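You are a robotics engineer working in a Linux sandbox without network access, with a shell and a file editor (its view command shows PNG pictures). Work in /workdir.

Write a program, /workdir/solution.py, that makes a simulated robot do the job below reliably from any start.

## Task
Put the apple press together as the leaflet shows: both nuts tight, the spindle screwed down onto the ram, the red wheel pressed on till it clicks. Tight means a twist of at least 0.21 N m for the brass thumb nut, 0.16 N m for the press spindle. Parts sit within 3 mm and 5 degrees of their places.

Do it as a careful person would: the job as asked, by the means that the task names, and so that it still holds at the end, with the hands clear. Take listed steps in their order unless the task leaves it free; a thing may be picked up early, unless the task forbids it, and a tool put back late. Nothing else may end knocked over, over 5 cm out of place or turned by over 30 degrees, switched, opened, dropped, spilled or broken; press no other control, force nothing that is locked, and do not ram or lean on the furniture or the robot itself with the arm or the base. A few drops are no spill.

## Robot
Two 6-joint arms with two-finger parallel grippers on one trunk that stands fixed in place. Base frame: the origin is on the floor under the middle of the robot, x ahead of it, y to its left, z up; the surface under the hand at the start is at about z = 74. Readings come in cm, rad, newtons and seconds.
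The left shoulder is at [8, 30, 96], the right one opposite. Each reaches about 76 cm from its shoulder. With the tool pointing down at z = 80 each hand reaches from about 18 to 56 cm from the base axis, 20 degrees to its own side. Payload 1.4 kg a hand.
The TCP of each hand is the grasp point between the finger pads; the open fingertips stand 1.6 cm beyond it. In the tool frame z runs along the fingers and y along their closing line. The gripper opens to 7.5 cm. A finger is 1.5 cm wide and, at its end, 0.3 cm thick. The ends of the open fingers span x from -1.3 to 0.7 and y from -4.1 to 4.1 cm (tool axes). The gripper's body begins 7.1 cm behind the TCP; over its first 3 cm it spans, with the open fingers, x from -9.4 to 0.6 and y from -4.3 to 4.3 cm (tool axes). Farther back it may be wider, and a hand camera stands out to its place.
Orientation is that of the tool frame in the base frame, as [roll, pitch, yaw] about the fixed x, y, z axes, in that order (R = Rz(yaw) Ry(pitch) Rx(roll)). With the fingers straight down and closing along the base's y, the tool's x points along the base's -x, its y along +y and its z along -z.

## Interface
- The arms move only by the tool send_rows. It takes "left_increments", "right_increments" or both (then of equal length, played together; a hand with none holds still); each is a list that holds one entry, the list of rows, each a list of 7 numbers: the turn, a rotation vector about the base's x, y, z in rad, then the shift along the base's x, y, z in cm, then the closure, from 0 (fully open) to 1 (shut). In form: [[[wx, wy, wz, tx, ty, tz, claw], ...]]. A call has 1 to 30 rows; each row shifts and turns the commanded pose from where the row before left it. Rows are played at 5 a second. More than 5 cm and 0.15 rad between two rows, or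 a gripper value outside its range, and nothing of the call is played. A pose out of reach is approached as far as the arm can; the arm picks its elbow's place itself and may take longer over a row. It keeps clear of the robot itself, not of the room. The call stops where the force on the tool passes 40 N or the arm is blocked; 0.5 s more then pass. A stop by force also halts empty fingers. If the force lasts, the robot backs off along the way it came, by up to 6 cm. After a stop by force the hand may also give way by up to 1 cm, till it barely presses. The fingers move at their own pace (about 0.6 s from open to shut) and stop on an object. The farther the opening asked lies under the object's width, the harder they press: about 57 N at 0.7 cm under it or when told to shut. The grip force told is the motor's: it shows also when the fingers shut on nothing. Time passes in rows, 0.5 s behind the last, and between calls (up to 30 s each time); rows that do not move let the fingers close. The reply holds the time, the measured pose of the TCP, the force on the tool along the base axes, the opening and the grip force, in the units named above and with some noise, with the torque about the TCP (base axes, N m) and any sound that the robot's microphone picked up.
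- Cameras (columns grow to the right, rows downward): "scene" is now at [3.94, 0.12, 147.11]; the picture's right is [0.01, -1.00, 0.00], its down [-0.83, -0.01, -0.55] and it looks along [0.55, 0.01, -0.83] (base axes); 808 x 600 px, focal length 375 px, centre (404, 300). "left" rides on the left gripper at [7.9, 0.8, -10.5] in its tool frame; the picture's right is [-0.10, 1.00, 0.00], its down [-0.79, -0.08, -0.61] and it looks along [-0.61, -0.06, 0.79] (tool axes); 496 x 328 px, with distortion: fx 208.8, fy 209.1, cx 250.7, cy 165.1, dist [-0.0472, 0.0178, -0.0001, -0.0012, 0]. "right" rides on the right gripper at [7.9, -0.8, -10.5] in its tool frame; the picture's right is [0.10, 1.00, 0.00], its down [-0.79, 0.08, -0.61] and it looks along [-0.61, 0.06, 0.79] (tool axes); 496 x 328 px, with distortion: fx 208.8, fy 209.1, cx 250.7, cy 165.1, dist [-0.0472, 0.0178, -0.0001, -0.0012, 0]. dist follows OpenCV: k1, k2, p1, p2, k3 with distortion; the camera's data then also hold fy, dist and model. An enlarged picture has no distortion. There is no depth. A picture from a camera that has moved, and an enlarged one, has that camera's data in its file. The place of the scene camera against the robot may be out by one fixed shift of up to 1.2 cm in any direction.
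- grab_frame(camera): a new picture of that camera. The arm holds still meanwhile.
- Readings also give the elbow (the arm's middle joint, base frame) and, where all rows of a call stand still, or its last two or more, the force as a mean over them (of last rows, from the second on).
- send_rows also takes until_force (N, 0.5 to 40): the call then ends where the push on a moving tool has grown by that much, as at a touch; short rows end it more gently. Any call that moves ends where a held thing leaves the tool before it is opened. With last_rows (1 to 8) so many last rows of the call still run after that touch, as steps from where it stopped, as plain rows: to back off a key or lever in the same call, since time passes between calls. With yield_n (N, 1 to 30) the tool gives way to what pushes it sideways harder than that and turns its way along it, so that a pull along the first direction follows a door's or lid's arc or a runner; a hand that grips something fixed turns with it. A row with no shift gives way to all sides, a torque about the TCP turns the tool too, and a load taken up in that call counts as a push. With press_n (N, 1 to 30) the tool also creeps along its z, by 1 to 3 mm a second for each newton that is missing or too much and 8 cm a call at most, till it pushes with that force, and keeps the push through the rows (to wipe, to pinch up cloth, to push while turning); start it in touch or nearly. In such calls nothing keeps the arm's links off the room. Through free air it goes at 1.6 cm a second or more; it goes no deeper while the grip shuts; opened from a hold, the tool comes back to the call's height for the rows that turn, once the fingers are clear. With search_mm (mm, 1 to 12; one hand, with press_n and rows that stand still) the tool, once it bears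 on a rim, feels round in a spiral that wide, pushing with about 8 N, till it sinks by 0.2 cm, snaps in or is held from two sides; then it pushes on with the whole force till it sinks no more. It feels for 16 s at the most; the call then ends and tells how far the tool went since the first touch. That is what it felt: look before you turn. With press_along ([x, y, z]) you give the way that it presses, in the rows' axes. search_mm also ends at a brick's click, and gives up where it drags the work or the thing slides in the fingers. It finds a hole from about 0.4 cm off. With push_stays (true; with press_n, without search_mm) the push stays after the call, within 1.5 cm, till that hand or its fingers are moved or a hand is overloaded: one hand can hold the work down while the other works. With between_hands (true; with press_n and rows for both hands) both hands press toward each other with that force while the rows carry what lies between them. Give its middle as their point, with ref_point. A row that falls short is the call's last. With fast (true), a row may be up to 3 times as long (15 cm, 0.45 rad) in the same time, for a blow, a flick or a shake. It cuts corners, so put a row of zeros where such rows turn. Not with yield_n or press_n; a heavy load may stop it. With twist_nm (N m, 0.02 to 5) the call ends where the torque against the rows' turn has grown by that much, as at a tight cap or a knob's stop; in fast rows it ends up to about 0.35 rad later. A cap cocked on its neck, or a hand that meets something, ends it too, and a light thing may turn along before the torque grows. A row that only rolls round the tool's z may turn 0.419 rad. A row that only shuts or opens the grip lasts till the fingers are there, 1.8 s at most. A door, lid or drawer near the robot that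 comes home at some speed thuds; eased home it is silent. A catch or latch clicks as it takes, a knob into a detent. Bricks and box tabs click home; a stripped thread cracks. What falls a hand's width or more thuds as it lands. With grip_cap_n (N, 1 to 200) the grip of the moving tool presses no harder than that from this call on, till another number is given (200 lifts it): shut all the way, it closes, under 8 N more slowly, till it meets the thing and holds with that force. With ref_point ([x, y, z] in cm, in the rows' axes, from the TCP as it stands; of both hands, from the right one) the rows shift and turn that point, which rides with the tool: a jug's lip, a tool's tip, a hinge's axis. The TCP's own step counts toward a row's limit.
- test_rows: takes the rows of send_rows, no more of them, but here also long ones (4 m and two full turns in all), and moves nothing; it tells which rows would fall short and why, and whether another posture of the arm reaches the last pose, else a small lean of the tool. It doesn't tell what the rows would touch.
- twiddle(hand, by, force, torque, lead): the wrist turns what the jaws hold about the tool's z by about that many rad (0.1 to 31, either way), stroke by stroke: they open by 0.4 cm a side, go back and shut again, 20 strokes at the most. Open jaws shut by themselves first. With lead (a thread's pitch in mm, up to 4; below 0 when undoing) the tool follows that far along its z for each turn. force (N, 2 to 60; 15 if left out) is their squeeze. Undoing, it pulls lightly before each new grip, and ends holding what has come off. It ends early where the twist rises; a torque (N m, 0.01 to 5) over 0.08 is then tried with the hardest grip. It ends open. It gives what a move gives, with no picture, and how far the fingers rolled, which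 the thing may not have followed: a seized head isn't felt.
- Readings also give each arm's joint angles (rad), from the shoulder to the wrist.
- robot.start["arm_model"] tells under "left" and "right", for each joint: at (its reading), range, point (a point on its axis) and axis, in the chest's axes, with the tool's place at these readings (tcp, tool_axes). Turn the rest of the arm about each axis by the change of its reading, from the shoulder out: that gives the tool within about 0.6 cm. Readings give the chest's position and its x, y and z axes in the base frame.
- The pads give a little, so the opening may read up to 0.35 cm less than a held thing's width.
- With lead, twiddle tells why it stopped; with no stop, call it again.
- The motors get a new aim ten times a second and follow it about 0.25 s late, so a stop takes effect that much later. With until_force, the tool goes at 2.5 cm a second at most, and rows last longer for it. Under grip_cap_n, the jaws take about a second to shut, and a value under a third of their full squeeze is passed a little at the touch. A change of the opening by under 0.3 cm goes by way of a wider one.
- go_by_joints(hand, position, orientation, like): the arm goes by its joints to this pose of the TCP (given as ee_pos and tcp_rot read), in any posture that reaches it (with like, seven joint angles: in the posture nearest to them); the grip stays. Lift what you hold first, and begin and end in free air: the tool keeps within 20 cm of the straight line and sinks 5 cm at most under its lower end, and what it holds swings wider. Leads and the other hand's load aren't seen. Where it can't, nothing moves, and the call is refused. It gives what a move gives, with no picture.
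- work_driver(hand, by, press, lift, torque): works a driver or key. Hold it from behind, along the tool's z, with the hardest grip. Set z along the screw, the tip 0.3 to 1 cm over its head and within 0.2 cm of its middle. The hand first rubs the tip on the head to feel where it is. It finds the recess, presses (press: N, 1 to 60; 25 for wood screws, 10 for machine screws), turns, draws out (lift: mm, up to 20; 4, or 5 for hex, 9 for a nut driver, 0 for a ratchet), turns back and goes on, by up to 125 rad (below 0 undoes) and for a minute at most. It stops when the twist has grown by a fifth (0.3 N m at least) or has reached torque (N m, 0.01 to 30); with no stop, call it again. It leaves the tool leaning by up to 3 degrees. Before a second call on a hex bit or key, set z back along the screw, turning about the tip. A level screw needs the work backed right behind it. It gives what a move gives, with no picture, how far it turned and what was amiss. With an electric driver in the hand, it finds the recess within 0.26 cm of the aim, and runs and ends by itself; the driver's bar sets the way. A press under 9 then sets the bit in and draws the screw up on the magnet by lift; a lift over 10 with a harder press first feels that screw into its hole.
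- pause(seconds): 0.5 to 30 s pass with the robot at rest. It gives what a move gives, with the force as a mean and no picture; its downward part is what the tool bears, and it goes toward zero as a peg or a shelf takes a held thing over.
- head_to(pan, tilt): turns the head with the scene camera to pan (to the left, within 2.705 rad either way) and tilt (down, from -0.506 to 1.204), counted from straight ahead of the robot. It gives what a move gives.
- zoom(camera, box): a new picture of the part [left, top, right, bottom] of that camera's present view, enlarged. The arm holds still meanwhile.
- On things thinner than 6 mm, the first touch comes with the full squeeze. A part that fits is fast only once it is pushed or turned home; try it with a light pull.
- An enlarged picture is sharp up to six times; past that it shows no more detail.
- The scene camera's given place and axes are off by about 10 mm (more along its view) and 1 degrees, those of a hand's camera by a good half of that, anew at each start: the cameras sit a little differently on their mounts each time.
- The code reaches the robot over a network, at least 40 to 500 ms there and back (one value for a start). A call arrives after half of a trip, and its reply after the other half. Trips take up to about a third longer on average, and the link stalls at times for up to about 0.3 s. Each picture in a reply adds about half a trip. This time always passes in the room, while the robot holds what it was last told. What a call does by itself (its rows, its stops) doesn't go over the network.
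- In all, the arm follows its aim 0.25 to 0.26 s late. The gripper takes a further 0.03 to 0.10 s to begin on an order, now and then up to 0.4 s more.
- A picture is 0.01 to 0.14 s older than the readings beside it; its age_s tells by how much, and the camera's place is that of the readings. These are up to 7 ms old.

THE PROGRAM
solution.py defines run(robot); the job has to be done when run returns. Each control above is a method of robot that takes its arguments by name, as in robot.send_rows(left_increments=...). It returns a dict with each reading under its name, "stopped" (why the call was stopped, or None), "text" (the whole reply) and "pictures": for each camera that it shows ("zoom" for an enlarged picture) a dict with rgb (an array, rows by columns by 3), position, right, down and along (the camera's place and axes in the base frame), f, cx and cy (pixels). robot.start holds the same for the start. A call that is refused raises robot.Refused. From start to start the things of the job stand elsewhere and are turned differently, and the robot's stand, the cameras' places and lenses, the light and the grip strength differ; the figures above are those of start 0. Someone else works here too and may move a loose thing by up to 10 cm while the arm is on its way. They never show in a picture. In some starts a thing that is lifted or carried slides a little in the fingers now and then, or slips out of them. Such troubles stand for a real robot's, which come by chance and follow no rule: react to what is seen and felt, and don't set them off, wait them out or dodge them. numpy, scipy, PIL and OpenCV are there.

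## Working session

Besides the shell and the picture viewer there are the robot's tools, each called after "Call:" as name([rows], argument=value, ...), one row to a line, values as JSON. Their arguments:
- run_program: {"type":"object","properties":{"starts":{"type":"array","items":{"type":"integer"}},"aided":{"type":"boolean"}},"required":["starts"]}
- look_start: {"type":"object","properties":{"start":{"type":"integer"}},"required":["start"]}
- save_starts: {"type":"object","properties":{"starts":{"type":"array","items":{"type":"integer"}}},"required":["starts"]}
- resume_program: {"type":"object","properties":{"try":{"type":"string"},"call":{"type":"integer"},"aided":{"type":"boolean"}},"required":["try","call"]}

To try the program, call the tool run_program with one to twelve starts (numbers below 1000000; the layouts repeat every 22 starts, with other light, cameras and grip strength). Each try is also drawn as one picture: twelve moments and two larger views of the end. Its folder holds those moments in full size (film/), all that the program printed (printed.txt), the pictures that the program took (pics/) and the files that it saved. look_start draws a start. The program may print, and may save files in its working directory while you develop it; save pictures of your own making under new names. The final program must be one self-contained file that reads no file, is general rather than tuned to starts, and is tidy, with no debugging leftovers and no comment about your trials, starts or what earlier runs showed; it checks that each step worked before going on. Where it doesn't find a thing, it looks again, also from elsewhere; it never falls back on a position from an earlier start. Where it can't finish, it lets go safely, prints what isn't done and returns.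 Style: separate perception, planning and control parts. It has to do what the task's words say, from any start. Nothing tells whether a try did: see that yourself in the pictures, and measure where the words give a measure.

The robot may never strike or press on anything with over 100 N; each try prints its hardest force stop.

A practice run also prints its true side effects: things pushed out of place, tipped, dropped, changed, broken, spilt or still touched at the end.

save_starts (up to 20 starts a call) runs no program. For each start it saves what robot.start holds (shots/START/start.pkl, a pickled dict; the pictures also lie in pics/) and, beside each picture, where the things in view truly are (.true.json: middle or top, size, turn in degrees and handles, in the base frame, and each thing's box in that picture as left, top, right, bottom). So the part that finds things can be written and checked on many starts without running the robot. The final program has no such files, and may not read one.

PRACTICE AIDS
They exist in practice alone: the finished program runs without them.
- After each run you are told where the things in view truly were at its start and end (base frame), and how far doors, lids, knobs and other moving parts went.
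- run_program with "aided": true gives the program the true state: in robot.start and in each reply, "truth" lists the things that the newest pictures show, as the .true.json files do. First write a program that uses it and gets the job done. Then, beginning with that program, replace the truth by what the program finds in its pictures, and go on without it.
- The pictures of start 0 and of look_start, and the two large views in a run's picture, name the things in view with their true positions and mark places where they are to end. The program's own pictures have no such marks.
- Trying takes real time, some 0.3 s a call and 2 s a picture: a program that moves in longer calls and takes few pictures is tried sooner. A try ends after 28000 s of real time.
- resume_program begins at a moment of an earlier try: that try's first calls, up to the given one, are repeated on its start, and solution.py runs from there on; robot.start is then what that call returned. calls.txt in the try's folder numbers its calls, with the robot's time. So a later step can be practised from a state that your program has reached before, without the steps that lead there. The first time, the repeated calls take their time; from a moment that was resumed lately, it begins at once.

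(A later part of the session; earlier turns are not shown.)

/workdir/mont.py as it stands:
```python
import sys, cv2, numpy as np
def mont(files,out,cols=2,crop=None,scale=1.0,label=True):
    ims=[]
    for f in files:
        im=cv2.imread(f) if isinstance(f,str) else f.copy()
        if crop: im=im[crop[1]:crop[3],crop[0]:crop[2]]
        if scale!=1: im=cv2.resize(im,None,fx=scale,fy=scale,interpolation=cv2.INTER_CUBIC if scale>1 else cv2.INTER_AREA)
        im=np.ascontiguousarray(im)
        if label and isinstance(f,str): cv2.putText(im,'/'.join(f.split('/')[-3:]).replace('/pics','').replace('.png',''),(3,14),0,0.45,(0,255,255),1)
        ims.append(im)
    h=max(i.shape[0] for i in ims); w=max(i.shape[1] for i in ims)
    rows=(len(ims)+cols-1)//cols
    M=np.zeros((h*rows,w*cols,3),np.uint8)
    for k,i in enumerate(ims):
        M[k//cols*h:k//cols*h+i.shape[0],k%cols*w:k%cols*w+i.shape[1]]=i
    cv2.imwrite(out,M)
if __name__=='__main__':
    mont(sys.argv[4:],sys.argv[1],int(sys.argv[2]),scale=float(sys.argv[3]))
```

```bash
cd /workdir; cat src/70_arm.py src/80_routes.py src/85_moves.py
```

```text
# =============================================================================
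# Control of the arms
# =============================================================================

FULL_WIDTH = 7.5
PINCH = np.array([0.1, 0, 0.95])


def line_between(a, b, shift=1.0, turn=0.08, about=(0, 0, 0)):
    """Poses from a (left out) to b, with a point of the tool on a straight line."""
    pivot = pose(about)
    step = step_between(a @ pivot, b @ pivot)
    count = int(np.ceil(max(np.linalg.norm(step[:3]) / turn, np.linalg.norm(step[3:]) / shift, 1e-6)))
    return np.array([stepped(a @ pivot, step * (k + 1) / count) @ inv(pivot) for k in range(count)])


class Arm:
    """One arm: its readings, the estimate of where its hand truly is, and its moves."""

    ROW_TURN, ROW_SHIFT = 0.145, 4.8
    STIFFNESS = np.array([8000, 8000, 8000, 1000, 1000, 1000])
    FRICTION = DEG * np.array([0.3, 0.85, 0.5, 0.4, 0.38, 0.38])
    SHAKE = (1.1, -1, 0.9, -0.8, 0.7, -0.6, 0.5, -0.4, 0.3, 0, 0)

    def __init__(self, rig, name, start):
        self.rig, self.name, self.side = rig, name, 1 if name == "left" else -1
        self.chain = Chain(start["arm_model"][name], np.array(start["chest position"]))
        self.calibration = Calibration(self.chain)
        self.hand = Body(name + " hand", palm_solids(self.side))
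        self.fingers = [Body("finger", finger_solids(sign), parent=self.hand) for sign in (-1, 1)]
        self.carriages = [Body("carriage", carriage_solids(sign, sign == self.side), parent=finger)
                          for sign, finger in zip((-1, 1), self.fingers)]
        self.command = self.read_pose(start)
        self.mount = inv(self.command) @ camera_pose(start["pictures"][name])
        self.camera = Camera(name, start["pictures"][name], self.mount, self.hand)
        self.bias, self.bias_count = np.zeros(6), np.zeros(6)
        self.claw, self.held, self.grasp, self.hold_width, self.borne = 0.0, None, None, 0.0, 0.0
        self.read, self.slack = self.chain.inverse(self.command)[0], np.zeros(6)
        self.take(start)

    # -- state ----------------------------------------------------------------

    def read_pose(self, reply):
        return pose(reply[self.name + "_ee_pos"], Rotation.from_euler("xyz", reply[self.name + "_tcp_rot"]).as_matrix())

    def take(self, reply):
        self.width, self.joints = float(reply[self.name + "_width"]), list(reply[self.name + "_joint angles"])
        self.force, self.torque = np.array(reply[self.name + "_ft_force"]), np.array(reply[self.name + "_wrist_torque"])
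        for sign, finger in zip((-1, 1), self.fingers):
            finger.local = pose(Y * sign * self.width / 2)
        self.take_pose(self.read_pose(reply))

    def take_pose(self, reading):
        read = self.chain.inverse(reading)[0]
        moved = np.linalg.norm(step_between(self.chain.forward(self.read), reading) * (10, 10, 10, 1, 1, 1))
        if moved > 0.05:
            self.calibration.fade(min(0.12 + moved / 12, 1))
            self.slack = np.clip(self.slack + (read - self.read) / (0.17 * DEG), -1, 1)
        self.reading, self.read = reading, read
        self.slack = np.where(np.abs(self.lead) > 0.25 * DEG, np.sign(self.lead), self.slack)
        self.estimate()

    def estimate(self):
        self.hand.local = self.calibration.tool(self.read, self.slack)
        self.hand.cov = self.calibration.doubt(self.read, self.slack)

    @property
    def pose(self):
        return self.hand.pose

    @property
    def q(self):
        return self.calibration.angles(self.read, self.slack)

    @property
    def aim(self):
        return self.chain.inverse(self.command)[0]

    @property
    def lead(self):
        """How far each joint's aim is ahead of the middle of the band in which friction holds it."""
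        return self.aim - self.read - self.resting(self.read)

    def bodies(self):
        shoulder, elbow, wrist, flange = self.calibration.links(self.q)[0]
        links = Body("links", [rod(shoulder, elbow, 6), rod(elbow, wrist, 5.5), rod(wrist, flange, 5)])
        return [self.hand, links] + self.fingers + self.carriages

    def near_sight_line(self, eye, points):
        """Whether the arm may hide some points from an eye."""
        corners = [*self.calibration.links(self.q)[0], self.pose[:3, 3]]
        along = np.vstack([np.linspace(a, b, 5) for a, b in zip(corners, corners[1:])] + [self.camera.position])
        return np.linalg.norm(np.cross(along[:, None] - eye, unit(points - eye)), axis=-1).min() < 10

    def angles_for(self, poses):
        """Joint angles for poses near the present one, with all that is known of the errors here."""
        return self.calibration.inverse(poses)[0] - self.calibration.inverse(self.pose)[0] + self.q

    def slopes(self, q, point):
        """Turn of the tool and shift of one of its points for a unit turn of each joint."""
        q = q + self.calibration.state[Calibration.OFFSET]
        slopes = self.chain.jacobian(q)
        slopes[3:] += np.cross(slopes[:3].T, self.chain.forward(q)[:3, :3] @ point).T
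        return slopes

    def yielding(self, q, force, point, torque=(0, 0, 0)):
        """How far the joints give way when a point of the tool exerts a force (N) and a torque (N cm)."""
        return self.slopes(q, point).T @ np.concatenate([torque, force]) / self.STIFFNESS

    def resting(self, q):
        """The offset of the aim at which the joints bear the arm and its load with no help from friction."""
        if self.held is None:
            return self.bias
        middle = apply(inv(self.pose), self.held.bounds()[0])
        return self.bias + self.yielding(q, Z * self.borne * WEIGHTS[self.held.kind], middle)

    # -- moves ----------------------------------------------------------------

    def rows_to(self, aims):
        """Rows that lead the command through the aims (joint angles), rounded as the robot rounds them."""
        rows, command = [], self.command
        for aim in aims:
            start = self.chain.inverse(command)[0]
            for count in itertools.count(1):
                poses = [command, *self.chain.forward(np.linspace(start, aim, count + 1)[1:])]
                steps = np.array([step_between(a, b) for a, b in zip(poses, poses[1:])])
                if np.linalg.norm(steps[:, :3], axis=1).max() < self.ROW_TURN \
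                        and np.linalg.norm(steps[:, 3:], axis=1).max() < self.ROW_SHIFT:
                    break
            for target in poses[1:]:
                step = step_between(command, target)
                rows.append([*step[:3].round(4), *step[3:].round(2), self.claw])
                command = stepped(command, np.array(rows[-1][:6]))
        return rows

    def aims_along(self, path):
        """Aims that run ahead of a path by as much as friction and load hold the joints back."""
        lead = np.clip(self.lead, -self.FRICTION, self.FRICTION)
        aims = []
        for before, after in zip([self.q, *path], path):
            lead = np.clip(lead + (after - before) * self.FRICTION / (0.08 * DEG), -self.FRICTION, self.FRICTION)
            aims.append(after + lead + self.resting(after))
        return aims

    def play(self, aims, **options):
        """Lead the command through some aims; gives the reason if that was stopped."""
        return self.rig.play({self: self.rows_to(aims)}, **options)

    def follow(self, path, **options):
        return self.play(self.aims_along(path), **options)

    def travel(self, path, width=None):
        """Follow a path through free air, and learn from where the joints come to rest."""
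        last_leg = path[-1] - (path[-3] if len(path) > 2 else self.q)
        rows = self.rows_to(self.aims_along(path))
        if width is not None:
            self.claw = 1 - width / FULL_WIDTH
            rows.append([0] * 6 + [self.claw])
        stopped = self.rig.play({self: rows})
        if not stopped and (self.held is None or WEIGHTS[self.held.kind] < 0.5):
            telling = np.abs(last_leg) > 0.6 * DEG
            self.bias_count += telling
            surprise = np.clip(self.lead - np.sign(last_leg) * self.FRICTION, -0.8 * DEG, 0.8 * DEG)
            self.bias = self.bias + telling * surprise / np.minimum(self.bias_count + 1, 8)
        return stopped

    def slide_to(self, target, shift=1.0):
        return self.follow(self.angles_for(line_between(self.pose, target, shift, about=PINCH)))

    def slide(self, offset, shift=1.0):
        return self.slide_to(shifted(self.pose, offset), shift)

    def relax(self):
        """Take all push out of the joints."""
        return self.play([self.read + self.resting(self.read)])

    def error(self, target, point):
        """The turn, and the shift of a point of the tool, that are still wanting to a target."""
        return step_between(self.pose @ pose(point), target @ pose(point))

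    def anchor(self):
        """Set the command anew, to where the arm stands, after a stop has left it unknown."""
        command = self.chain.forward(self.read + self.resting(self.read))
        try:
            reply = self.rig.robot.go_by_joints(hand=self.name, position=command[:3, 3].tolist(), like=self.joints,
                                                orientation=Rotation.from_matrix(command[:3, :3]).as_euler("xyz").tolist())
        except self.rig.robot.Refused:
            return
        self.command = self.read_pose(reply) if reply["stopped"] else command
        self.rig.take(reply)

    def shake_to(self, aim):
        """Shake the wrist less and less about an aim, so that friction leaves it near there."""
        return self.play([aim + DEG * np.array([0, 0, 0, 1, 1, 1]) * size for size in self.SHAKE])

    def settle_to(self, aim):
        """Rise a little and come down on an aim anew, shaking the other joints; small moves would stick and jump."""
        lead, lift = self.FRICTION * (0, 1, 1, 0, 0, 0), DEG * np.array([0, 0.65, 0.5, 0, 0, 0])
        shake = DEG * np.array([0.5, 0, 0, 1, 1, 1])
        return self.play([aim + shake * size + lead * (1 if k > 2 else -1) - lift * ramp(k, 8, 2) for k, size in enumerate(self.SHAKE)])

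    def set_width(self, width, **options):
        self.claw = float(np.clip(1 - width / FULL_WIDTH, 0, 1))
        return self.rig.play({self: [[0] * 6 + [self.claw]]}, **options)


class Rig:
    """The robot with its two arms."""

    def __init__(self, robot):
        self.robot = robot
        self.arms = self.left, self.right = [Arm(self, name, robot.start) for name in ("left", "right")]
        self.sounds = ""

    def other(self, arm):
        return self.right if arm is self.left else self.left

    def take(self, reply):
        self.sounds += "".join(line for line in reply["text"].splitlines() if line.startswith("heard"))
        for arm in self.arms:
            arm.take(reply)

    def play(self, rows, **options):
        """Play rows for one arm or both; gives the reason if they were stopped."""
        length = max(len(own) for own in rows.values())
        for first in range(0, length, 30):
            batch = {arm: np.array((own + [[0] * 6 + [arm.claw]] * length)[first:min(first + 30, length)], float)
                     for arm, own in rows.items()}
            reply = self.robot.send_rows(**{arm.name + "_increments": [own.tolist()] for arm, own in batch.items()}, **options)
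            for arm, own in batch.items():
                arm.command = arm.read_pose(reply) if reply["stopped"] else functools.reduce(stepped, own[:, :6], arm.command)
            self.take(reply)
            if reply["stopped"]:
                return reply["stopped"]
        return None


# =============================================================================
# Planning: clearances and routes
# =============================================================================

LEVERS = np.array([60, 60, 45, 30, 24, 16])


def carry(poses, points):
    """Points of a frame at each of many poses."""
    return np.einsum("nij,pj->npi", poses[:, :3, :3], points) + poses[:, None, :3, 3]


def link_spheres(arm, qs):
    """Centres and radii of spheres round an arm's links."""
    (shoulder, elbow, wrist, flange), rotation = arm.calibration.links(qs)
    motor = -4.0 * rotation[..., 0]
    centres = [flange, flange + motor, wrist, wrist + motor] + [wrist + (elbow - wrist) * k for k in (0.25, 0.5, 0.75, 1)] \
        + [elbow + (shoulder - elbow) * k for k in (0.3, 0.6)]
    return np.stack(centres, -2), np.array([4, 4, 4.2, 4.2, 4.5, 5.5, 6.5, 7, 6, 6])


def hand_spheres(arm, qs):
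    """A few coarse spheres round a gripper."""
    points = np.array([(-0.5, 0, -0.5), (-4, 0, -7), (-4.4, 0, -13), CAMERA_BOX * (1, arm.side, 1), (3, 0, -12)])
    return carry(arm.calibration.forward(qs), points), np.array([4.5, 7.5, 4, 2.5, 3])


class Space:
    """What an arm, with what it holds, has to keep clear of."""

    WIDE = 3.0

    def __init__(self, arm, obstacles, width, load=None, other=None):
        self.arm, self.obstacles = arm, obstacles
        self.outline = gripper_outline(arm.side, round(width, 1))
        if load is not None:
            self.outline += load
        self.other = None
        if other is not None:
            spheres = [link_spheres(other, other.q[None]), hand_spheres(other, other.q[None])]
            self.other = np.vstack([s[0][0] for s in spheres]), np.concatenate([s[1] for s in spheres])

    def gaps(self, qs, floor=0.0):
        """The clearance at each set of joint angles; the table counts as lower by floor."""
        arm = self.arm
        tools = arm.calibration.forward(qs)
        links, radii = link_spheres(arm, qs)
        points = carry(tools, self.outline.points)
        gaps = np.minimum(clearance(self.obstacles, points, self.outline.radii, self.WIDE),
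                          clearance(self.obstacles, links, radii, self.WIDE))
        gaps = np.minimum(gaps, (points[..., 2] - self.outline.radii).min(1) - TABLE_TOP + floor)
        gaps = np.minimum(gaps, (links[..., 2] - radii).min(1) - TABLE_TOP)
        camera = carry(tools, (CAMERA_BOX * (1, arm.side, 1))[None])
        gaps = np.minimum(gaps, 3 * (np.linalg.norm(links[:, 4:] - camera, axis=-1) - (5, 5.5, 6, 6, 6, 6)).min(1))
        if self.other is not None:
            hand, hand_radii = hand_spheres(arm, qs)
            centres, radii = np.concatenate([links, hand], 1), np.concatenate([radii, hand_radii])
            apart = np.linalg.norm(centres[:, :, None] - self.other[0], axis=-1) - radii[:, None] - self.other[1]
            gaps = np.minimum(gaps, apart.min((1, 2)))
        return gaps

    def route(self, start, goal):
        """Joint angles along a clear way, closer together where it is narrow; None if none is found."""
        ends = self.gaps(np.array([start, goal]))
        best, best_want = None, np.inf
        for number, vias in enumerate(self._detours(start, goal)):
            path = self._densify([start, *vias, goal])
            travel = np.cumsum(np.append(0, np.abs(np.diff(path, axis=0) * LEVERS).max(1)))
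            away = np.array([travel, travel[-1] - travel])
            needed = np.minimum((ends[:, None] + 0.05 * np.maximum(away - 12, 0)).min(0) - 0.2, 0.7)
            liked = np.minimum((ends[:, None] + 0.15 * away).min(0) - 0.25, 2.2)
            if np.any(self.gaps(path[2::4]) < needed[2::4]):
                continue
            gaps = self.gaps(path)
            want = np.max(liked - gaps)
            if np.all(gaps >= needed) and want < best_want:
                best, best_want = self._pace(path, gaps), want
            if best_want <= 0.05 * number:
                break
        return best

    def _detours(self, start, goal):
        calibration = self.arm.calibration
        yield []
        ends = calibration.forward(np.array([start, goal]))
        for rises in ((0, 5), (5, 0), (5, 5), (0, 11), (11, 0), (5, 11), (11, 5), (11, 11), (18, 11), (11, 18), (20, 20)):
            vias = [self._lifted(q, tool, rise) for q, tool, rise in zip((start, goal), ends, rises) if rise]
            yield vias
        random = np.random.default_rng(1)
        for _ in range(60):
            back = [shifted(tool, Z * random.uniform(0, 10) - tool[:3, 2] * random.uniform(0, 8)) for tool in ends]
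            vias, margins = calibration.inverse(np.array(back))
            vias = [via if margin > 0 else q for via, margin, q in zip(vias, margins, (start, goal))]
            middle = (vias[0] + vias[1]) / 2 + random.normal((0, -0.3, -0.1, 0, 0, 0), 0.25)
            yield [vias[0], np.clip(middle, self.arm.chain.low + 0.1, self.arm.chain.high - 0.1), vias[1]]

    def _lifted(self, q, tool, rise):
        lifted, margin = self.arm.calibration.inverse(shifted(tool, Z * rise))
        return lifted if margin > 0.02 else q - np.array([0, rise / 50, 0, 0, 0, 0])

    @staticmethod
    def _densify(corners):
        path = [corners[0]]
        for a, b in zip(corners, corners[1:]):
            path += list(np.linspace(a, b, int(np.abs((b - a) * LEVERS).max() / 1.2) + 2)[1:])

    @staticmethod
    def _pace(path, gaps):
        near = np.array([gaps[max(k - 3, 0):k + 4].min() for k in range(len(path))])
        kept, k = [], 0
        while k < len(path) - 1:
            k = min(k + (4 if near[k:k + 5].min() > 2.9 else 2 if near[k] > 1.2 else 1), len(path) - 1)
            kept.append(path[k])
        return kept


# =============================================================================
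# Control: moves through free air, and getting to know the arms
# =============================================================================

class Mover:
    """Moves the arms along clear routes."""

    def __init__(self, sight):
        self.sight, self.rig, self.world = sight, sight.rig, sight.world

    @staticmethod
    def parking(arm):
        return np.array([arm.side * 1.3, 0, 1.3, 1.2, 0, 0])

    def space(self, arm, width=0.0):
        load = None if arm.held is None else part_outline(arm.held.kind).moved(arm.held.local)
        return Space(arm, self.world.obstacles(), max(width, arm.width), load, self.rig.other(arm))

    def clear_the_view(self):
        """Raise both hands from where they start and swing them to the sides."""
        rows = {arm: arm.rows_to([arm.chain.inverse(shifted(arm.command, 9 * Z))[0], self.parking(arm)]) for arm in self.rig.arms}
        stopped = self.rig.play(rows)
        if stopped:
            raise Setback(f"the arms were stopped: {stopped}")

    def park(self, arm):
        if np.abs(arm.q - self.parking(arm)).max() > 0.1:
            self._travel(arm, self.parking(arm))

    def go(self, arm, target, width=None):
        """Go to a tool pose or to joint angles with the other arm out of the way; on the way, open to a width."""
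        self.park(self.rig.other(arm))
        if np.ndim(target) == 2:
            target, margin = arm.calibration.inverse(target)
            if margin < -0.02:
                raise Setback(f"out of reach for the {arm.name} arm")
        self._travel(arm, target, width)

    def _travel(self, arm, goal, width=None):
        path = self.space(arm).route(arm.q, goal)
        if path is None:
            raise Setback(f"no clear way for the {arm.name} arm")
        stopped = arm.travel(path, width)
        if stopped:
            raise Setback(f"the {arm.name} arm was stopped: {stopped}")

    def viewpoints(self, arm, point, distances, count):
        """Joint angles from which the hand camera looks at a point, as different from each other as may be."""
        bearing = np.arctan2(*(point - arm.chain.origin)[1::-1])
        tools = []
        for turn, lean, roll, distance in itertools.product((0, -25, 25, -50, 50), (20, 0, 35, 50), (0, -30, 30), distances):
            rotation = tool_rotation(bearing + turn * DEG, lean * DEG, roll * DEG) @ arm.camera.local[:3, :3]
            if rotation[2, 2] < -0.3:
                tools.append(pose(point - distance * rotation[:, 2], rotation) @ inv(arm.camera.local))
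        qs, margins = arm.calibration.inverse(np.array(tools))
        qs = qs[margins > 0.12]
        qs = qs[self.space(arm).gaps(qs) > 2.9] if len(qs) else qs
        chosen = list(qs[:1])
        while 0 < len(chosen) < min(count, len(qs)):
            chosen.append(qs[np.linalg.norm(qs[:, None] - np.array(chosen), axis=-1).min(1).argmax()])
        return chosen

    def lookouts(self, spots, count):
        """Arms, their joint angles and the spots in view, such that the hand cameras see most of some spots."""
        options = []
        for arm in self.rig.arms:
            tools = [pose((x, arm.side * y, TABLE_TOP + z), tool_rotation(-arm.side * turn * DEG, lean * DEG))
                     for x, y, z, turn, lean in itertools.product((40, 49, 58), (8, 18, 28, 38), (17, 26), (0, 30, 60, 85), (-5, 15, 35))]
            qs, margins = arm.calibration.inverse(np.array(tools))
            qs = qs[margins > 0.12]
            for q in qs[self.space(arm).gaps(qs) > 2.9]:
                camera = arm.calibration.forward(q) @ arm.camera.local
                x, y, depth = apply(inv(camera), spots).T
                seen = (np.abs(x) < 0.9 * depth) & (y > -0.65 * depth) & (y < 0.1 * depth) & (depth < 42)
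                seen[seen] = self.sight.unhidden(camera[:3, 3], spots[seen])
                options.append((arm, q, seen))
        weights = np.ones(len(spots))
        for _ in range(count):
            arm, q, seen = options.pop(int(np.argmax([weights @ option[2] for option in options])))
            weights[seen] *= 0.25
            if seen.any():
                yield arm, q, spots[seen]

    def calibrate(self, arm):
        """Measure how the camera sits on the hand, then learn the arm's errors from views of the press."""
        self._measure_mount(arm)
        press = self.world.one("press")
        good = 0
        for q in self.viewpoints(arm, press.position + 7 * Z, (30, 26, 36), 7):
            self.go(arm, q)
            landmarks = [part for part in self.world.parts if part.kind in ("press", "rack")]
            good += self.sight.fix(arm, [self.sight.hand_view(arm, corners_of(press), 2)], landmarks).good
            if good == 4:
                return
        if good < 2:
            raise Setback(f"the {arm.name} hand's camera does not find the press")

    def _measure_mount(self, arm):
        spots = [pose((x, arm.side * y, TABLE_TOP + z), tool_rotation(0, -12 * DEG))
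                 for z in (13, 18) for x, y in ((30, 52), (36, 55), (34, 45), (38, 38))]
        qs, margins = arm.calibration.inverse(np.array(spots))
        for number, q in enumerate(qs[(margins > 0.05) & (self.space(arm).gaps(qs) > 2.9)]):
            self.go(arm, q, FULL_WIDTH)
            if number == 0:
                view = self.sight.hand_view(arm)
                arm.camera.balance(view, view.on_plane(view.size * grid((0.1, 0.9), (0.25, 0.6), 0.05)[:, :2], TABLE_TOP))
            if self.sight.fit_mount(arm):
                arm.set_width(3.0)
                self.sight.fit_mount(arm)
                return
        raise Setback(f"the {arm.name} hand's camera does not find its fingers")
```

```bash
cd /workdir; cat dev/e22.py dev/t54.py dev/ed.py dev/e6.py; ./sm.sh 47
```

```text
from e6 import *
import traceback
def clock(j): return 'call %d t %.0f'%(j.rig.robot.n,j.rig.robot.t)
def tell(m):

    g=m.grasp;print('PLAN',m.part.kind,m.arm.name,'w',g.width,'lean',g.lean,'pinch',apply(g.tool,PINCH).round(1),'early',m.put.early,'%.1f/%.1f'%(m.get.rating,m.put.rating),'from',m.part.position.round(1),'to',m.put.where[:3,3].round(1),'seat' if isinstance(m.station,Seat) else 'table')
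_reach=Handler.reach
def reach(self,arm,target,*a,**k):
    n=arm.rig.robot.n;_reach(self,arm,target,*a,**k)
    print('   reach',arm.rig.robot.n-n,sstep(arm.pose@pose(PINCH),target@pose(PINCH)),'F',arm.force,'w',arm.width)
Handler.reach=reach
_co=Job._carry_out
def co(self,m): tell(m);_co(self,m)
Job._carry_out=co
_step=Job._step
def step(self):
    self.k=getattr(self,'k',0)+1
    print('== STEP',self.k,self._next_seat().kind,clock(self),'real',time.strftime('%H:%M:%S'));pickle.dump(self,open('s%02d.pkl'%self.k,'wb'))
    _step(self)
Job._step=step
_pan=Sight.panorama
def pan(self,first=False):
    v=_pan(self,first)
    if not first: cv2.imwrite('pan_%03d.jpg'%NP[0],draw(v,[p for p in self.world.parts],self.bodies(),1,7));print(' panorama',NP[0])
    return v
Sight.panorama=pan
_init=Setback.__init__
def init(self,*a):
    Exception.__init__(self,*a);print('!! SETBACK',a,[f.name for f in traceback.extract_stack()[-5:-1]])
Setback.__init__=init
_take=Rig.take
def take(self,reply):
    h=[l for l in reply['text'].splitlines() if l.startswith('heard')]
    if h: print('   ##',h)
    if reply.get('stopped'): print('   ## stopped',reply['stopped'])
    _take(self,reply)
Rig.take=take
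def start_no(): return int(os.getcwd().split('start')[-1])
def ready(robot):
    j=Job(Counted(robot));ok=any(j._attempt(j._get_ready,a) for a in j.HEAD_AIMS)
    print('READY',ok,clock(j),'missing',j.survey.missing(),'to clear',[p.kind for p in j.to_clear])
    for p in j.world.parts:
        if p.kind!='stave': print('  ',p.kind,p.position.round(1),round(yaw_of(p.pose)/DEG))
    return j
def run(robot):
    j=ready(robot)
    try: j._work();j._finish()
    except Exception: print(traceback.format_exc())
    print('END',clock(j));pickle.dump(j,open('end.pkl','wb'))
from e22 import *
import json
from PIL import Image
def pic(run,k):
    d=json.load(open('/workdir/runs/%s/pics/%03d_zoom.json'%(run,k)));d=d.get('camera',d);d['rgb']=np.array(Image.open('/workdir/runs/%s/pics/%03d_zoom.png'%(run,k)).convert('RGB'));return d
def loadj(p):
    j=pickle.load(open('/workdir/runs/'+p,'rb'));fresh(j);return j
if __name__=='__main__':
    j=loadj('046_start6/ready.pkl');print(pic('046_start6',49).keys())
    W=j.world
    for p in [W.one('spindle'),W.all('nut')[1]]: W.parts.remove(p)
    it=iter((3,4,5,7,8,9));j.sight._zoom=lambda n,f:pic('046_start6',next(it))
    v=j.sight.panorama();t=time.time()
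    j.survey.search([j.survey.clues_in(v)]);print(time.time()-t)
    for k,arm in ((49,j.rig.left),(55,j.rig.right)):
        j.sight._zoom=lambda n,f:pic('046_start6',k)
        v=j.sight.hand_view(arm);j.survey.search([j.survey.clues_in(v)])
    for kind in ('nut','spindle'):
        p=W.all(kind)[-1];print(p.position)
        later=j._later(p);src=resting_place(kind,p.pose)
        print('ease now',j.planner.ease(kind,src,W.obstacles(p)),'later',j.planner.ease(kind,src,W.obstacles(p)+later),j.planner.shut_in(p,later))
        t=time.time();m=j._aside(p);print(time.time()-t);m and tell(m)
def sub(f,a,b,n=1):
    s=open('/workdir/src/'+f).read();assert s.count(a)>=1,(f,a);open('/workdir/src/'+f,'w').write(s.replace(a,b) if n==0 else s.replace(a,b,n))
def cut(f,a,b,new=''):
    s=open('/workdir/src/'+f).read();i=s.index(a);j=s.index(b,i) if b else len(s);open('/workdir/src/'+f,'w').write(s[:i]+new+s[j:])
from harness import *
class J: pass
DUMP=[False]
def _gs(v):
    d=dict(v.__dict__);d['image']=cv2.imencode('.png',np.clip(v.image*255/v.camera.gain+.5,0,255).astype('uint8'))[1];d['gain']=v.camera.gain.copy();return d
def _ss(v,d):
    v.__dict__.update(d)
    if 'gain' in d: v.image=(cv2.imdecode(d['image'],1)*d['gain']/255).astype(np.float32)
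View.__getstate__=_gs;View.__setstate__=_ss
_fix=Sight.fix
def fix(self,arm,views,landmarks,loose=(),**k):
    if DUMP[0]: pickle.dump((self,arm,views,landmarks,loose),open('fx_%03d.pkl'%NP[0],'wb'))
    T=arm.pose;old=[b.local for b in loose];t=time.time()
    f=_fix(self,arm,views,landmarks,loose,**k)
    print(' fix',NP[0],arm.name[0],'ok' if f.good else 'BAD',' '.join('%s %.2f/%d'%(b.name,f.support[b],f.seen[b]) for b in list(landmarks)[:1]+list(loose)),'| hand',sstep(T,arm.pose),'|',*[sstep(o,b.local) for o,b in zip(old,loose)],'%.1fs'%(time.time()-t))
    for v in views: snap(v,list(landmarks)+list(loose),self.bodies(),'' if f.good else 'BAD')
    return f
Sight.fix=fix
def setup(robot):
    j=J();j.rig=Rig(Counted(robot));j.world=World();j.sight=Sight(j.rig,j.world);j.survey=Survey(j.sight);j.mover=Mover(j.sight);j.planner=Planner(j.rig,j.world)
    j.mover.clear_the_view();j.survey.first();print('missing',j.survey.missing());j.survey.clues=None
    for arm in j.rig.arms[::-1]:
        j.mover.calibrate(arm);print(arm.name,'gain',arm.camera.gain,sstep(arm.mount,arm.camera.local),'off',arm.calibration.state[:6]/DEG,'bias',arm.bias/DEG)
    return j
def run(robot):
    j=setup(robot);save(j,'setup')
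=== runs/047_start1
READY True call 35 t 81 missing [] to clear []
1 stave t81 f7 | stave l w2.4 -60 -0.3/-0.1 . .
2 stave t180 f22 | stave l w2.4 -50 -0.2/-0.9 . .
6 stave t424 f68 | stave r w1.0 -70 -0.0/-0.2 . . . . . . . . . . !!f134 'the stave does not go into its place' 'enter']
7 stave t1041 f134 . | stave l w1.0 -40 -0.3/-0.2 .
13 stave t1494 f212 | stave l w1.0 -30 -0.2/-0.7 . .
14 black hoop t1566 f226 | black l w0.26 0 -0.5/-0.4 TABLE
15 black hoop t1617 f236 | black l w0.96 -45 -0.2/-0.2 .
16 flanged hoop t1690 f248 | flanged r w1.41 -30 -1.0/-0.9 TABLE
17 flanged hoop t1767 f258 | flanged l w0.96 -50 -0.3/-0.1 .
18 ram t1861 f270 | ram l w2.96 -40 -0.0/-0.1 .
19 beam t1930 f280 | beam r w2.96 -56 -0.2/-0.0 .
20 nut t2018 f292 | nut r w3.08 -40 -0.3/-0.2 .
21 nut t2073 f302 0.79 0.68 0.56 0.42 0.29 0.16 0.05 # stopped stopped in row 10 (right hand): the torque grew by the a 0.04
22 nut t2413 f318 | nut r w3.08 -49 -0.3/-0.2 TABLE
23 nut t2479 f328 | nut l w3.08 -31 -0.2/-0.1 .
24 nut t2541 f340 0.74 0.61 0.46 0.32 0.17 0.03 # stopped stopped in row 28 (left hand): the torque grew by the am -0.01
25 spindle t2849 f354 | spindle r w3.18 -58 -0.0/-0.0 .
26 spindle t2920 f364 1.58 1.26 0.92 0.67 0.36 0.09 # stopped stopped in row 19 (left hand): the torque grew by the am 0.02
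27 wheel t3169 f378 | wheel r w3.18 -52 -0.2/-0.5 . # ['heard: snap']
The press is assembled.
END call 1444 t 3242
=== runs/047_start13
READY True call 37 t 70 missing [] to clear []
6 stave t338 f60 | stave r w1.0 -60 -0.0/-0.2 . . . . . . . . . . !!f124 'the stave does not go into its place' 'enter']
7 stave t785 f124 . | stave l w1.0 -40 -0.2/-0.2 .
11 stave t1028 f178 | stave r w1.0 -70 -0.3/-0.2 . . .
14 black hoop t1394 f234 | black l w0.96 -35 -0.6/-0.7 .
15 flanged hoop t1446 f246 S:stave (([52.3,  5.7, 78.1]), 1, 1.5, np.False_) | stave r w1.0 -40 -0.4/-0.4 . . . . . . . . . . !!f286 'the stave does not go into its place' 'enter']
16 stave t1695 f286 . | stave r w1.0 -60 -0.0/-0.4 . . . . .
17 flanged hoop t2014 f330 | flanged r w1.41 -30 -0.9/-0.7 .
18 ram t2094 f342 | ram r w2.96 -37 -0.0/-0.1 . !!f352 'the ram does not sit right' '_carry_out']
19 ram t2171 f352 | ram l w2.96 -37 -0.0/-0.1 . !!f362 'the ram does not sit right' '_carry_out']
20 ram t2237 f362 | ram l w2.96 -49 -0.0/-0.1 . !!f370 'the ram does not sit right' '_carry_out']
21 ram t2290 f370 | ram r w2.96 -49 -0.0/-0.1 . !!f378 'the ram does not sit right' '_carry_out']
22 ram t2351 f378 | ram r w2.96 -61 -0.1/-0.1 . !!f388 'the ram does not sit right' '_carry_out']
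23 ram t2419 f388 | ram l w2.96 -61 -0.1/-0.1 . !!f396 'the ram does not sit right' '_carry_out']
24 ram t2474 f396 | ram l w2.96 -37 -0.2/-0.3 . !!f406 'the ram does not sit right' '_carry_out']
25 ram t2548 f406 | ram r w2.96 -37 -0.2/-0.3 . !!f416 'the ram does not sit right' '_carry_out']
26 ram t2625 f416 | ram r w2.96 -49 -0.2/-0.3 . !!f424 'the ram does not sit right' '_carry_out']
27 ram t2685 f424 | ram l w2.96 -49 -0.2/-0.3 . !!f434 'the ram does not sit right' '_carry_out']
28 ram t2754 f434 | ram l w2.96 -61 -0.2/-0.3 . !!f444 'the ram does not sit right' '_carry_out']
Not done: ram (not fitted), beam (not fitted), nut (not fitted), nut (not fitted), spindle (not fitted), wheel (not fitted)
END call 1591 t 2824
=== runs/047_start3
READY True call 37 t 79 missing [] to clear []
13 black hoop t730 f140 | black l w0.96 -40 -0.3/-0.2 .
14 flanged hoop t793 f152 | flanged r w0.96 -5 -0.4/-0.2 .
15 ram t856 f164 | ram r w2.96 -25 -0.0/-0.0 .
16 beam t913 f174 | beam r w3.6 -45 -0.4/-0.3 .
17 nut t970 f184 | nut r w3.08 -19 -0.2/-0.1 .
18 nut t1024 f196 0.74 0.59 0.44 0.28 0.13 -0.01 # stopped stopped in row 11 (right hand): the torque grew by the a -0.02
19 nut t1298 f210 | nut r w3.08 -34 -0.2/-0.2 .
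20 nut t1352 f222 0.80 0.70 0.57 0.44 0.33 0.19 # stopped stopped in row 17 (left hand): the torque grew by the am 0.07
21 spindle t1629 f236 | spindle r w3.18 -37 -0.0/-0.0 .
22 spindle t1676 f246 1.64 1.20 0.81 0.39 # stopped stopped in row 23 (right hand): the torque grew by the a 0.04
23 wheel t1874 f256 | wheel r w3.18 -54 -0.8/-0.1 . # ['heard: snap']
The press is assembled.
END call 981 t 1954
=== runs/047_start8
READY True call 43 t 70 missing [] to clear []
1 stave t70 f7 | stave l w2.4 -70 -0.2/-0.6 . .
2 stave t155 f20 | stave l w2.4 -70 -0.0/-0.9 . . .
9 stave t579 f108 | stave l w1.0 -50 -0.4/-0.4 . . !!f124 'the stave does not sit right' '_carry_out']
10 stave t642 f124 | stave l w1.0 -80 -0.2/-0.2 # stopped stopped in row 10 (left hand): the force on the tool pas !!f126 'the left arm was stopped: stopped in row 10 (left hand): the force on the tool passed its limit at 40 N (the readings are from after the stop); the commanded pose is now the measured one' '_travel']
11 stave t676 f126 | stave r w1.0 -80 -0.2/-0.3 . . . . . . . . . . !!f174 'the stave does not go into its place' 'enter']
12 stave t930 f174 . | stave r w1.0 -60 -0.1/-0.3 .
15 stave t1122 f218 | stave l w2.4 -10 -0.0/-0.0 TABLE .
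17 black hoop t1213 f236 | black l w0.96 -45 -0.3/-0.2 .
18 flanged hoop t1258 f248 | flanged r w1.41 -40 -1.0/-1.0 TABLE
19 flanged hoop t1302 f258 | flanged r w0.96 -45 -0.2/-0.1 .
20 ram t1365 f270 | ram r w2.96 -46 -0.0/-0.1 .
21 beam t1409 f278 | beam r w2.96 -48 -0.0/-0.1 .
22 nut t1464 f290 | nut r w3.08 -40 -0.2/-0.1 . .
23 nut t1518 f306 0.78 !!f310 'the nut is not seen on its thread' '_height']
24 nut t1590 f310 0.64 !!f314 'the nut is not seen on its thread' '_height']
25 nut t1658 f314 0.48 !!f318 'the nut is not seen on its thread' '_height']
26 nut t1720 f318 0.36 !!f322 'the nut is not seen on its thread' '_height']
27 nut t1795 f322 0.19 !!f326 'the nut is not seen on its thread' '_height']
28 nut t1876 f326 0.07 !!f328 'the fingers did not close on the nut' '_grip']
29 nut t1922 f328 # stopped stopped in row 5 (right hand): the force on the tool pas !!f328 'the right arm was stopped: stopped in row 5 (right hand): the force on the tool passed its limit at 40 N (the readings are from after the stop); the commanded pose is now the measured one' 'check']
30 nut t1928 f328 0.03 # stopped stopped in row 17 (right hand): the torque grew by the a !!f332 'the nut is not seen on its thread' '_height']
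31 nut t1960 f332 0.01 # stopped stopped in row 8 (right hand): the torque grew by the am !!f336 'the nut is not seen on its thread' '_height']
32 nut t1997 f336 0.00 # stopped stopped in row 3 (right hand): the torque grew by the am 0.02
33 nut t2057 f340 | nut r w3.08 -16 -0.2/-0.2 TABLE
Not done: nut (not fitted), spindle (not fitted), wheel (not fitted)
END call 1304 t 2101
```

```bash
cd /workdir; awk '/== STEP 9 /,/== STEP 11 /' runs/047_start8/log.txt | cut -c1-260; ls runs/047_start8 | head -30; cat ov.py
```

```text
== STEP 9 stave call 347 t 579 real 07:49:55
PLAN stave left w 1.0 lean -50 pinch [0.  0.  6.8] early 0 -0.4/-0.4 from [47.1 29.5 74.6] to [60.   1.9 78. ] seat
   reach 0 turn [-0.1 -0.3  0. ] shift [ 0.3  -0.22  0.15] F [-3.9 -2.2 -0.9] w 2.21
 fix 110 l ok rack 0.79/333 stave 0.87/154 | hand turn [-0.1 -0.4 -0.1] shift [ 0.19  0.08 -0.07] | turn [-0.  -0.  -0.5] shift [ 0.03  0.02 -0.  ] 0.2s
   reach 1 turn [-0.   0.1 -0. ] shift [ 0.05 -0.17  0.08] F [0.6 0.8 1. ] w 2.21
   reach 1 turn [-0.1  0.1 -0. ] shift [-0.   -0.06 -0.04] F [0.2 0.4 0.8] w 2.21
   closed 0.9 1.0
   reach 0 turn [ 0.3  0.2 -0.1] shift [-0.2   0.13  0.08] F [-12.2   8.2  -3.7] w 0.9
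 fix 112 l ok press 0.87/774 stave 0.70/63 | hand turn [-0.  -0.1 -0.1] shift [0.07 0.07 0.06] | turn [ 0.3 -0.5 -0.3] shift [-0.1  -0.06  0.02] 0.2s
   room [0.27 0.3 ] [0.82 0.79]
   reach 1 turn [ 0.4  0.5 -0.1] shift [ 0.03 -0.02 -0.19] F [ 5.6 -3.6  2.6] w 0.9
 fix 114 l ok press 0.86/1020 stave 0.66/55 | hand turn [-0.  -0.1 -0.2] shift [ 0.03  0.06 -0.04] | turn [ 0.2  0.4 -0.2] shift [ 0.01 -0.05 -0.08] 0.3s
   room [0.28 0.31] [0.81 0.75]
   reach 1 turn [ 0.3  0.1 -0.1] shift [ 0.01 -0.03 -0.14] F [-14.4  10.2  -1.3] w 0.9
 fix 116 l ok press 0.87/1087 stave 0.62/51 | hand turn [-0.1 -0.1 -0. ] shift [ 0.01  0.04 -0.01] | turn [ 0.2  0.2 -0.3] shift [-0.02 -0.03  0.07] 0.3s
 fix 118 l ok press 0.88/1089 stave 0.63/52 | hand turn [-0.  0. -0.] shift [-0.06 -0.03 -0.06] | turn [ 0.2  0.5 -0.2] shift [ 0.03 -0.03 -0.02] 0.3s
   before dip [-0.02  0.05] [ 0.64 -0.82  0.13] h 0.69
   after dip [ 0.   -0.01  0.3 ] [-0.02 -1.7   0.05]
   reach 3 turn [-0.3 -0.1  0.1] shift [ 0.01 -0.22 -0.05] F [-3.6  2.2  0.6] w 0.9
 fix 120 l ok press 0.88/1063 stave 0.66/53 | hand turn [-0.1 -0.1 -0.1] shift [-0.02 -0.12  0.03] | turn [ 0.2  0.2 -0.2] shift [ 0.   -0.03  0.01] 0.3s
 fix 122 l ok press 0.89/1095 stave 0.66/53 | hand turn [-0.  -0.  -0.1] shift [-0.   -0.03 -0.02] | turn [ 0.1  0.3 -0.2] shift [ 0.01 -0.03 -0.02] 0.3s
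   before dip [0.02 0.01] [ 0.21 -0.58  0.08] h 0.80
   after dip [-0.09  0.02  0.59] [-0.24 -1.23  0.03]
   lowered [-0.11 -0.06 -0.02] [-0.88  0.24 -0.01]
 fix 124 l ok press 0.85/1119 stave 0.71/86 | hand turn [-0.1 -0.1 -0.2] shift [-0.04 -0.04  0.01] | turn [ 0.1  2.2 -4.7] shift [ 0.17 -0.04 -0.2 ] 0.3s
   INSPECT stave [ 0.1   2.17 -4.72] [ 0.17 -0.04 -0.2 ]
!! SETBACK ('the stave does not sit right',) ['step', '_step', 'co', '_carry_out']
Setback: the stave does not sit right
== STEP 10 stave call 389 t 642 real 07:50:50
 panorama 126
  there? black hoop [69.2 27.9 74. ] 0.80/203 vis 0.98
PLAN stave left w 1.0 lean -80 pinch [0.  0.  8.2] early 0 -0.2/-0.2 from [60.1  1.8 77.8] to [60.   1.9 78. ] seat
   reach 0 turn [ 0.2  0.1 -0.1] shift [ 0.   -0.12  0.04] F [-1.7  1.3 -1.9] w 2.21
 fix 126 l ok press 0.87/640 stave 0.93/103 | hand turn [ 0.1 -0.  -0.3] shift [ 0.1   0.04 -0.  ] | turn [ 0.4  0.9 -5.4] shift [ 0.08 -0.16  0.24] 0.3s
   reach 2 turn [-0.1 -0.1  0. ] shift [ 0.06 -0.02 -0.04] F [ 1.5 -0.4  1.4] w 2.21
   reach 1 turn [-0.1 -0.2 -0.1] shift [ 0.04  0.01 -0.11] F [0.6 0.3 2.3] w 2.21
   closed 1.01 1.0
   ## stopped stopped in row 10 (left hand): the force on the tool passed its limit at 40 N (the readings are from after the stop); the commanded pose is now the measured one
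!! SETBACK ('the left arm was stopped: stopped in row 10 (left hand): the force on the tool passed its limit at 40 N (the readings are from after the stop); the commanded pose is now the measured one',) ['place', 'carry', 'go', '_travel']
Setback: the left arm was stopped: stopped in row 10 (left hand): the force on the tool passed its limit at 40 N (the readings are from after the stop); the commanded pose is now the measured one
== STEP 11 stave call 411 t 676 real 07:51:12
calls.txt
end.pkl
film
film.png
log.txt
ov_000.jpg
ov_001.jpg
ov_002.jpg
ov_003.jpg
ov_004.jpg
ov_005.jpg
ov_006.jpg
ov_007.jpg
ov_008.jpg
ov_009.jpg
ov_010.jpg
ov_011.jpg
ov_012.jpg
ov_013.jpg
ov_014.jpg
ov_015.jpg
ov_016.jpg
ov_017.jpg
ov_018.jpg
ov_019.jpg
ov_020.jpg
ov_021.jpg
ov_022.jpg
ov_023.jpg
ov_024.jpg
import sys,glob,cv2
from mont import mont
r,_,s=sys.argv[1].partition('/')
d=sorted(glob.glob('/workdir/runs/%03d_start%s'%(int(r),s or '*')))[0]
fs=sorted(glob.glob(d+'/ov_*.jpg'),key=lambda f:int(f.split('_')[-1][:-4]))
if len(sys.argv)>2:
    ids=[]
    for a in sys.argv[2:]:
        if ':' in a: lo,hi=a.split(':');ids+=list(range(len(fs)))[int(lo or 0):int(hi) if hi else None]
        else: ids.append(int(a))
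    fs=[fs[i] for i in ids]
ims=[cv2.imread(f) for f in fs];ims=[cv2.resize(i,(437,324),interpolation=cv2.INTER_AREA) if i.shape[0]>400 and len(ims)>4 else i for i in ims]
mont(ims,'/workdir/v/a.png',3 if len(ims)>4 else 2)
```

```bash
cd /workdir; awk '/== STEP 23 /,/== STEP 25 /' runs/047_start8/log.txt | cut -c1-260; awk '/== STEP 28 /,/== STEP 31 /' runs/047_start8/log.txt | cut -c1-260
```

```text
== STEP 23 nut call 973 t 1518 real 08:03:00
 panorama 308
 fix 308 r ok press 0.90/166 nut 0.96/119 | hand turn [-0.2  0.2 -0. ] shift [-0.42  0.08 -0.18] | turn [0. 0. 0.] shift [ 0.03  0.01 -0.03] 0.3s
  stroke 0 height 0.78 yaw 109
   reach 3 turn [-0.1 -0.2 -0.1] shift [ 0.11  0.03 -0.19] F [-0.6  0.2  0.8] w 5.1
     spin 124 Tz 0.07 [-12.5  -9.3  -1.7] w 2.83 [-0.04  0.02  0.71] None
   reach 2 turn [-0.  -0.5 -0.1] shift [0.14 0.01 0.28] F [-11.6   1.6  -1.3] w 5.04
     spin 124 Tz 0.14 [-9.1 -8.8 -0.6] w 2.83 [-0.04  0.01  0.77] None
   reach 4 turn [ 0.   0.1 -0.1] shift [ 0.08 -0.02 -0.15] F [-1.3 -0.1 -0.4] w 5.04
     spin 124 Tz 0.01 [-1.2 -2.5  0.1] w 2.83 [ 0.09 -0.09  1.07] None
 fix 310 r BAD press 0.81/151 nut 0.34/62 | hand turn [0. 0. 0.] shift [0. 0. 0.] | turn [0. 0. 0.] shift [0. 0. 0.] 0.3s
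!! SETBACK ('the nut is not seen on its thread',) ['_step', '_screw', 'screw', '_height']
Setback: the nut is not seen on its thread
== STEP 24 nut call 1008 t 1590 real 08:03:47
 panorama 312
 fix 312 r ok press 0.83/151 nut 0.78/97 | hand turn [ 0.  0. -0.] shift [ 0.07 -0.02 -0.05] | turn [ 0.  -0.2  0. ] shift [ 0.01 -0.01 -0.01] 0.3s
  stroke 0 height 0.64 yaw 97
   reach 1 turn [-0.  -0.2  0.1] shift [-0.1   0.04  0.28] F [13.3 -2.3  2. ] w 5.04
     spin 124 Tz 0.14 [-8.  -9.8 -0.1] w 2.83 [-0.17  0.14  0.49] None
   reach 3 turn [ 0.  -0.5 -0. ] shift [ 0.15 -0.03  0.12] F [-9.7  0.9 -2. ] w 5.04
     spin 124 Tz 0.08 [-0.1 -1.9 -2.1] w 2.83 [-0.09  0.    0.86] None
   reach 2 turn [ 0.2 -0.4  0.1] shift [ 0.11  0.11 -0.17] F [-4.9  1.1 -2.3] w 5.04
     spin 124 Tz 0.13 [-7.5 -9.2  0. ] w 2.8 [-0.08  0.07  1.2 ] None
 fix 314 r BAD press 0.81/154 nut 0.33/59 | hand turn [0. 0. 0.] shift [0. 0. 0.] | turn [0. 0. 0.] shift [0. 0. 0.] 0.3s
!! SETBACK ('the nut is not seen on its thread',) ['_step', '_screw', 'screw', '_height']
Setback: the nut is not seen on its thread
== STEP 25 nut call 1044 t 1658 real 08:04:28
== STEP 28 nut call 1146 t 1876 real 08:07:01
 panorama 328
 fix 328 r ok press 0.86/172 nut 0.99/124 | hand turn [-0.   0.1  0. ] shift [-0.18  0.03  0.02] | turn [-0. -0. -0.] shift [-0.01 -0.01  0.  ] 0.3s
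  stroke 0 height 0.07 yaw 51
   reach 3 turn [ 0.1 -0.3  0.1] shift [0.   0.06 0.33] F [ 2.7 -1.5  1.1] w 5.04
     spin 124 Tz 0.12 [-12.9  -8.7  -1.9] w 2.83 [-0.31  0.23  0.73] None
   reach 0 turn [0.8 1.2 0.1] shift [-0.28  0.15 -0.11] F [-12.1   2.8  -2.1] w 5.12
!! SETBACK ('the fingers did not close on the nut',) ['_step', '_screw', 'screw', '_grip']
Setback: the fingers did not close on the nut
== STEP 29 nut call 1171 t 1922 real 08:07:34
   ## stopped stopped in row 5 (right hand): the force on the tool passed its limit at 40 N (the readings are from after the stop); the commanded pose is now the measured one
!! SETBACK ('the right arm was stopped: stopped in row 5 (right hand): the force on the tool passed its limit at 40 N (the readings are from after the stop); the commanded pose is now the measured one',) ['_step', '_clear_hands', 'back_off', 'check']
Setback: the right arm was stopped: stopped in row 5 (right hand): the force on the tool passed its limit at 40 N (the readings are from after the stop); the commanded pose is now the measured one
== STEP 30 nut call 1175 t 1928 real 08:07:37
 panorama 330
 fix 330 r ok press 0.86/172 nut 0.94/114 | hand turn [0.  0.1 0.1] shift [-0.28 -0.01 -0.16] | turn [ 0.1 -0.   0. ] shift [-0.02 -0.02  0.01] 0.3s
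  stroke 0 height 0.03 yaw -73
   reach 1 turn [ 0.1 -0.7  0.1] shift [-0.08  0.05  0.19] F [10.1 -0.9  1.4] w 5.1
   ## stopped stopped in row 17 (right hand): the torque grew by the amount asked; the commanded pose is now the measured one
     spin 80 Tz 0.05 [-0.5  0.6  1.7] w 2.94 [ 0.2  -0.03  0.69] stopped in row 17 (right hand): the torque grew by the amount asked; the commanded pose is now the measured one
 fix 332 r BAD press 0.86/170 nut 0.38/58 | hand turn [0. 0. 0.] shift [0. 0. 0.] | turn [0. 0. 0.] shift [0. 0. 0.] 0.3s
!! SETBACK ('the nut is not seen on its thread',) ['_step', '_screw', 'screw', '_height']
Setback: the nut is not seen on its thread
== STEP 31 nut call 1198 t 1960 real 08:08:03
```

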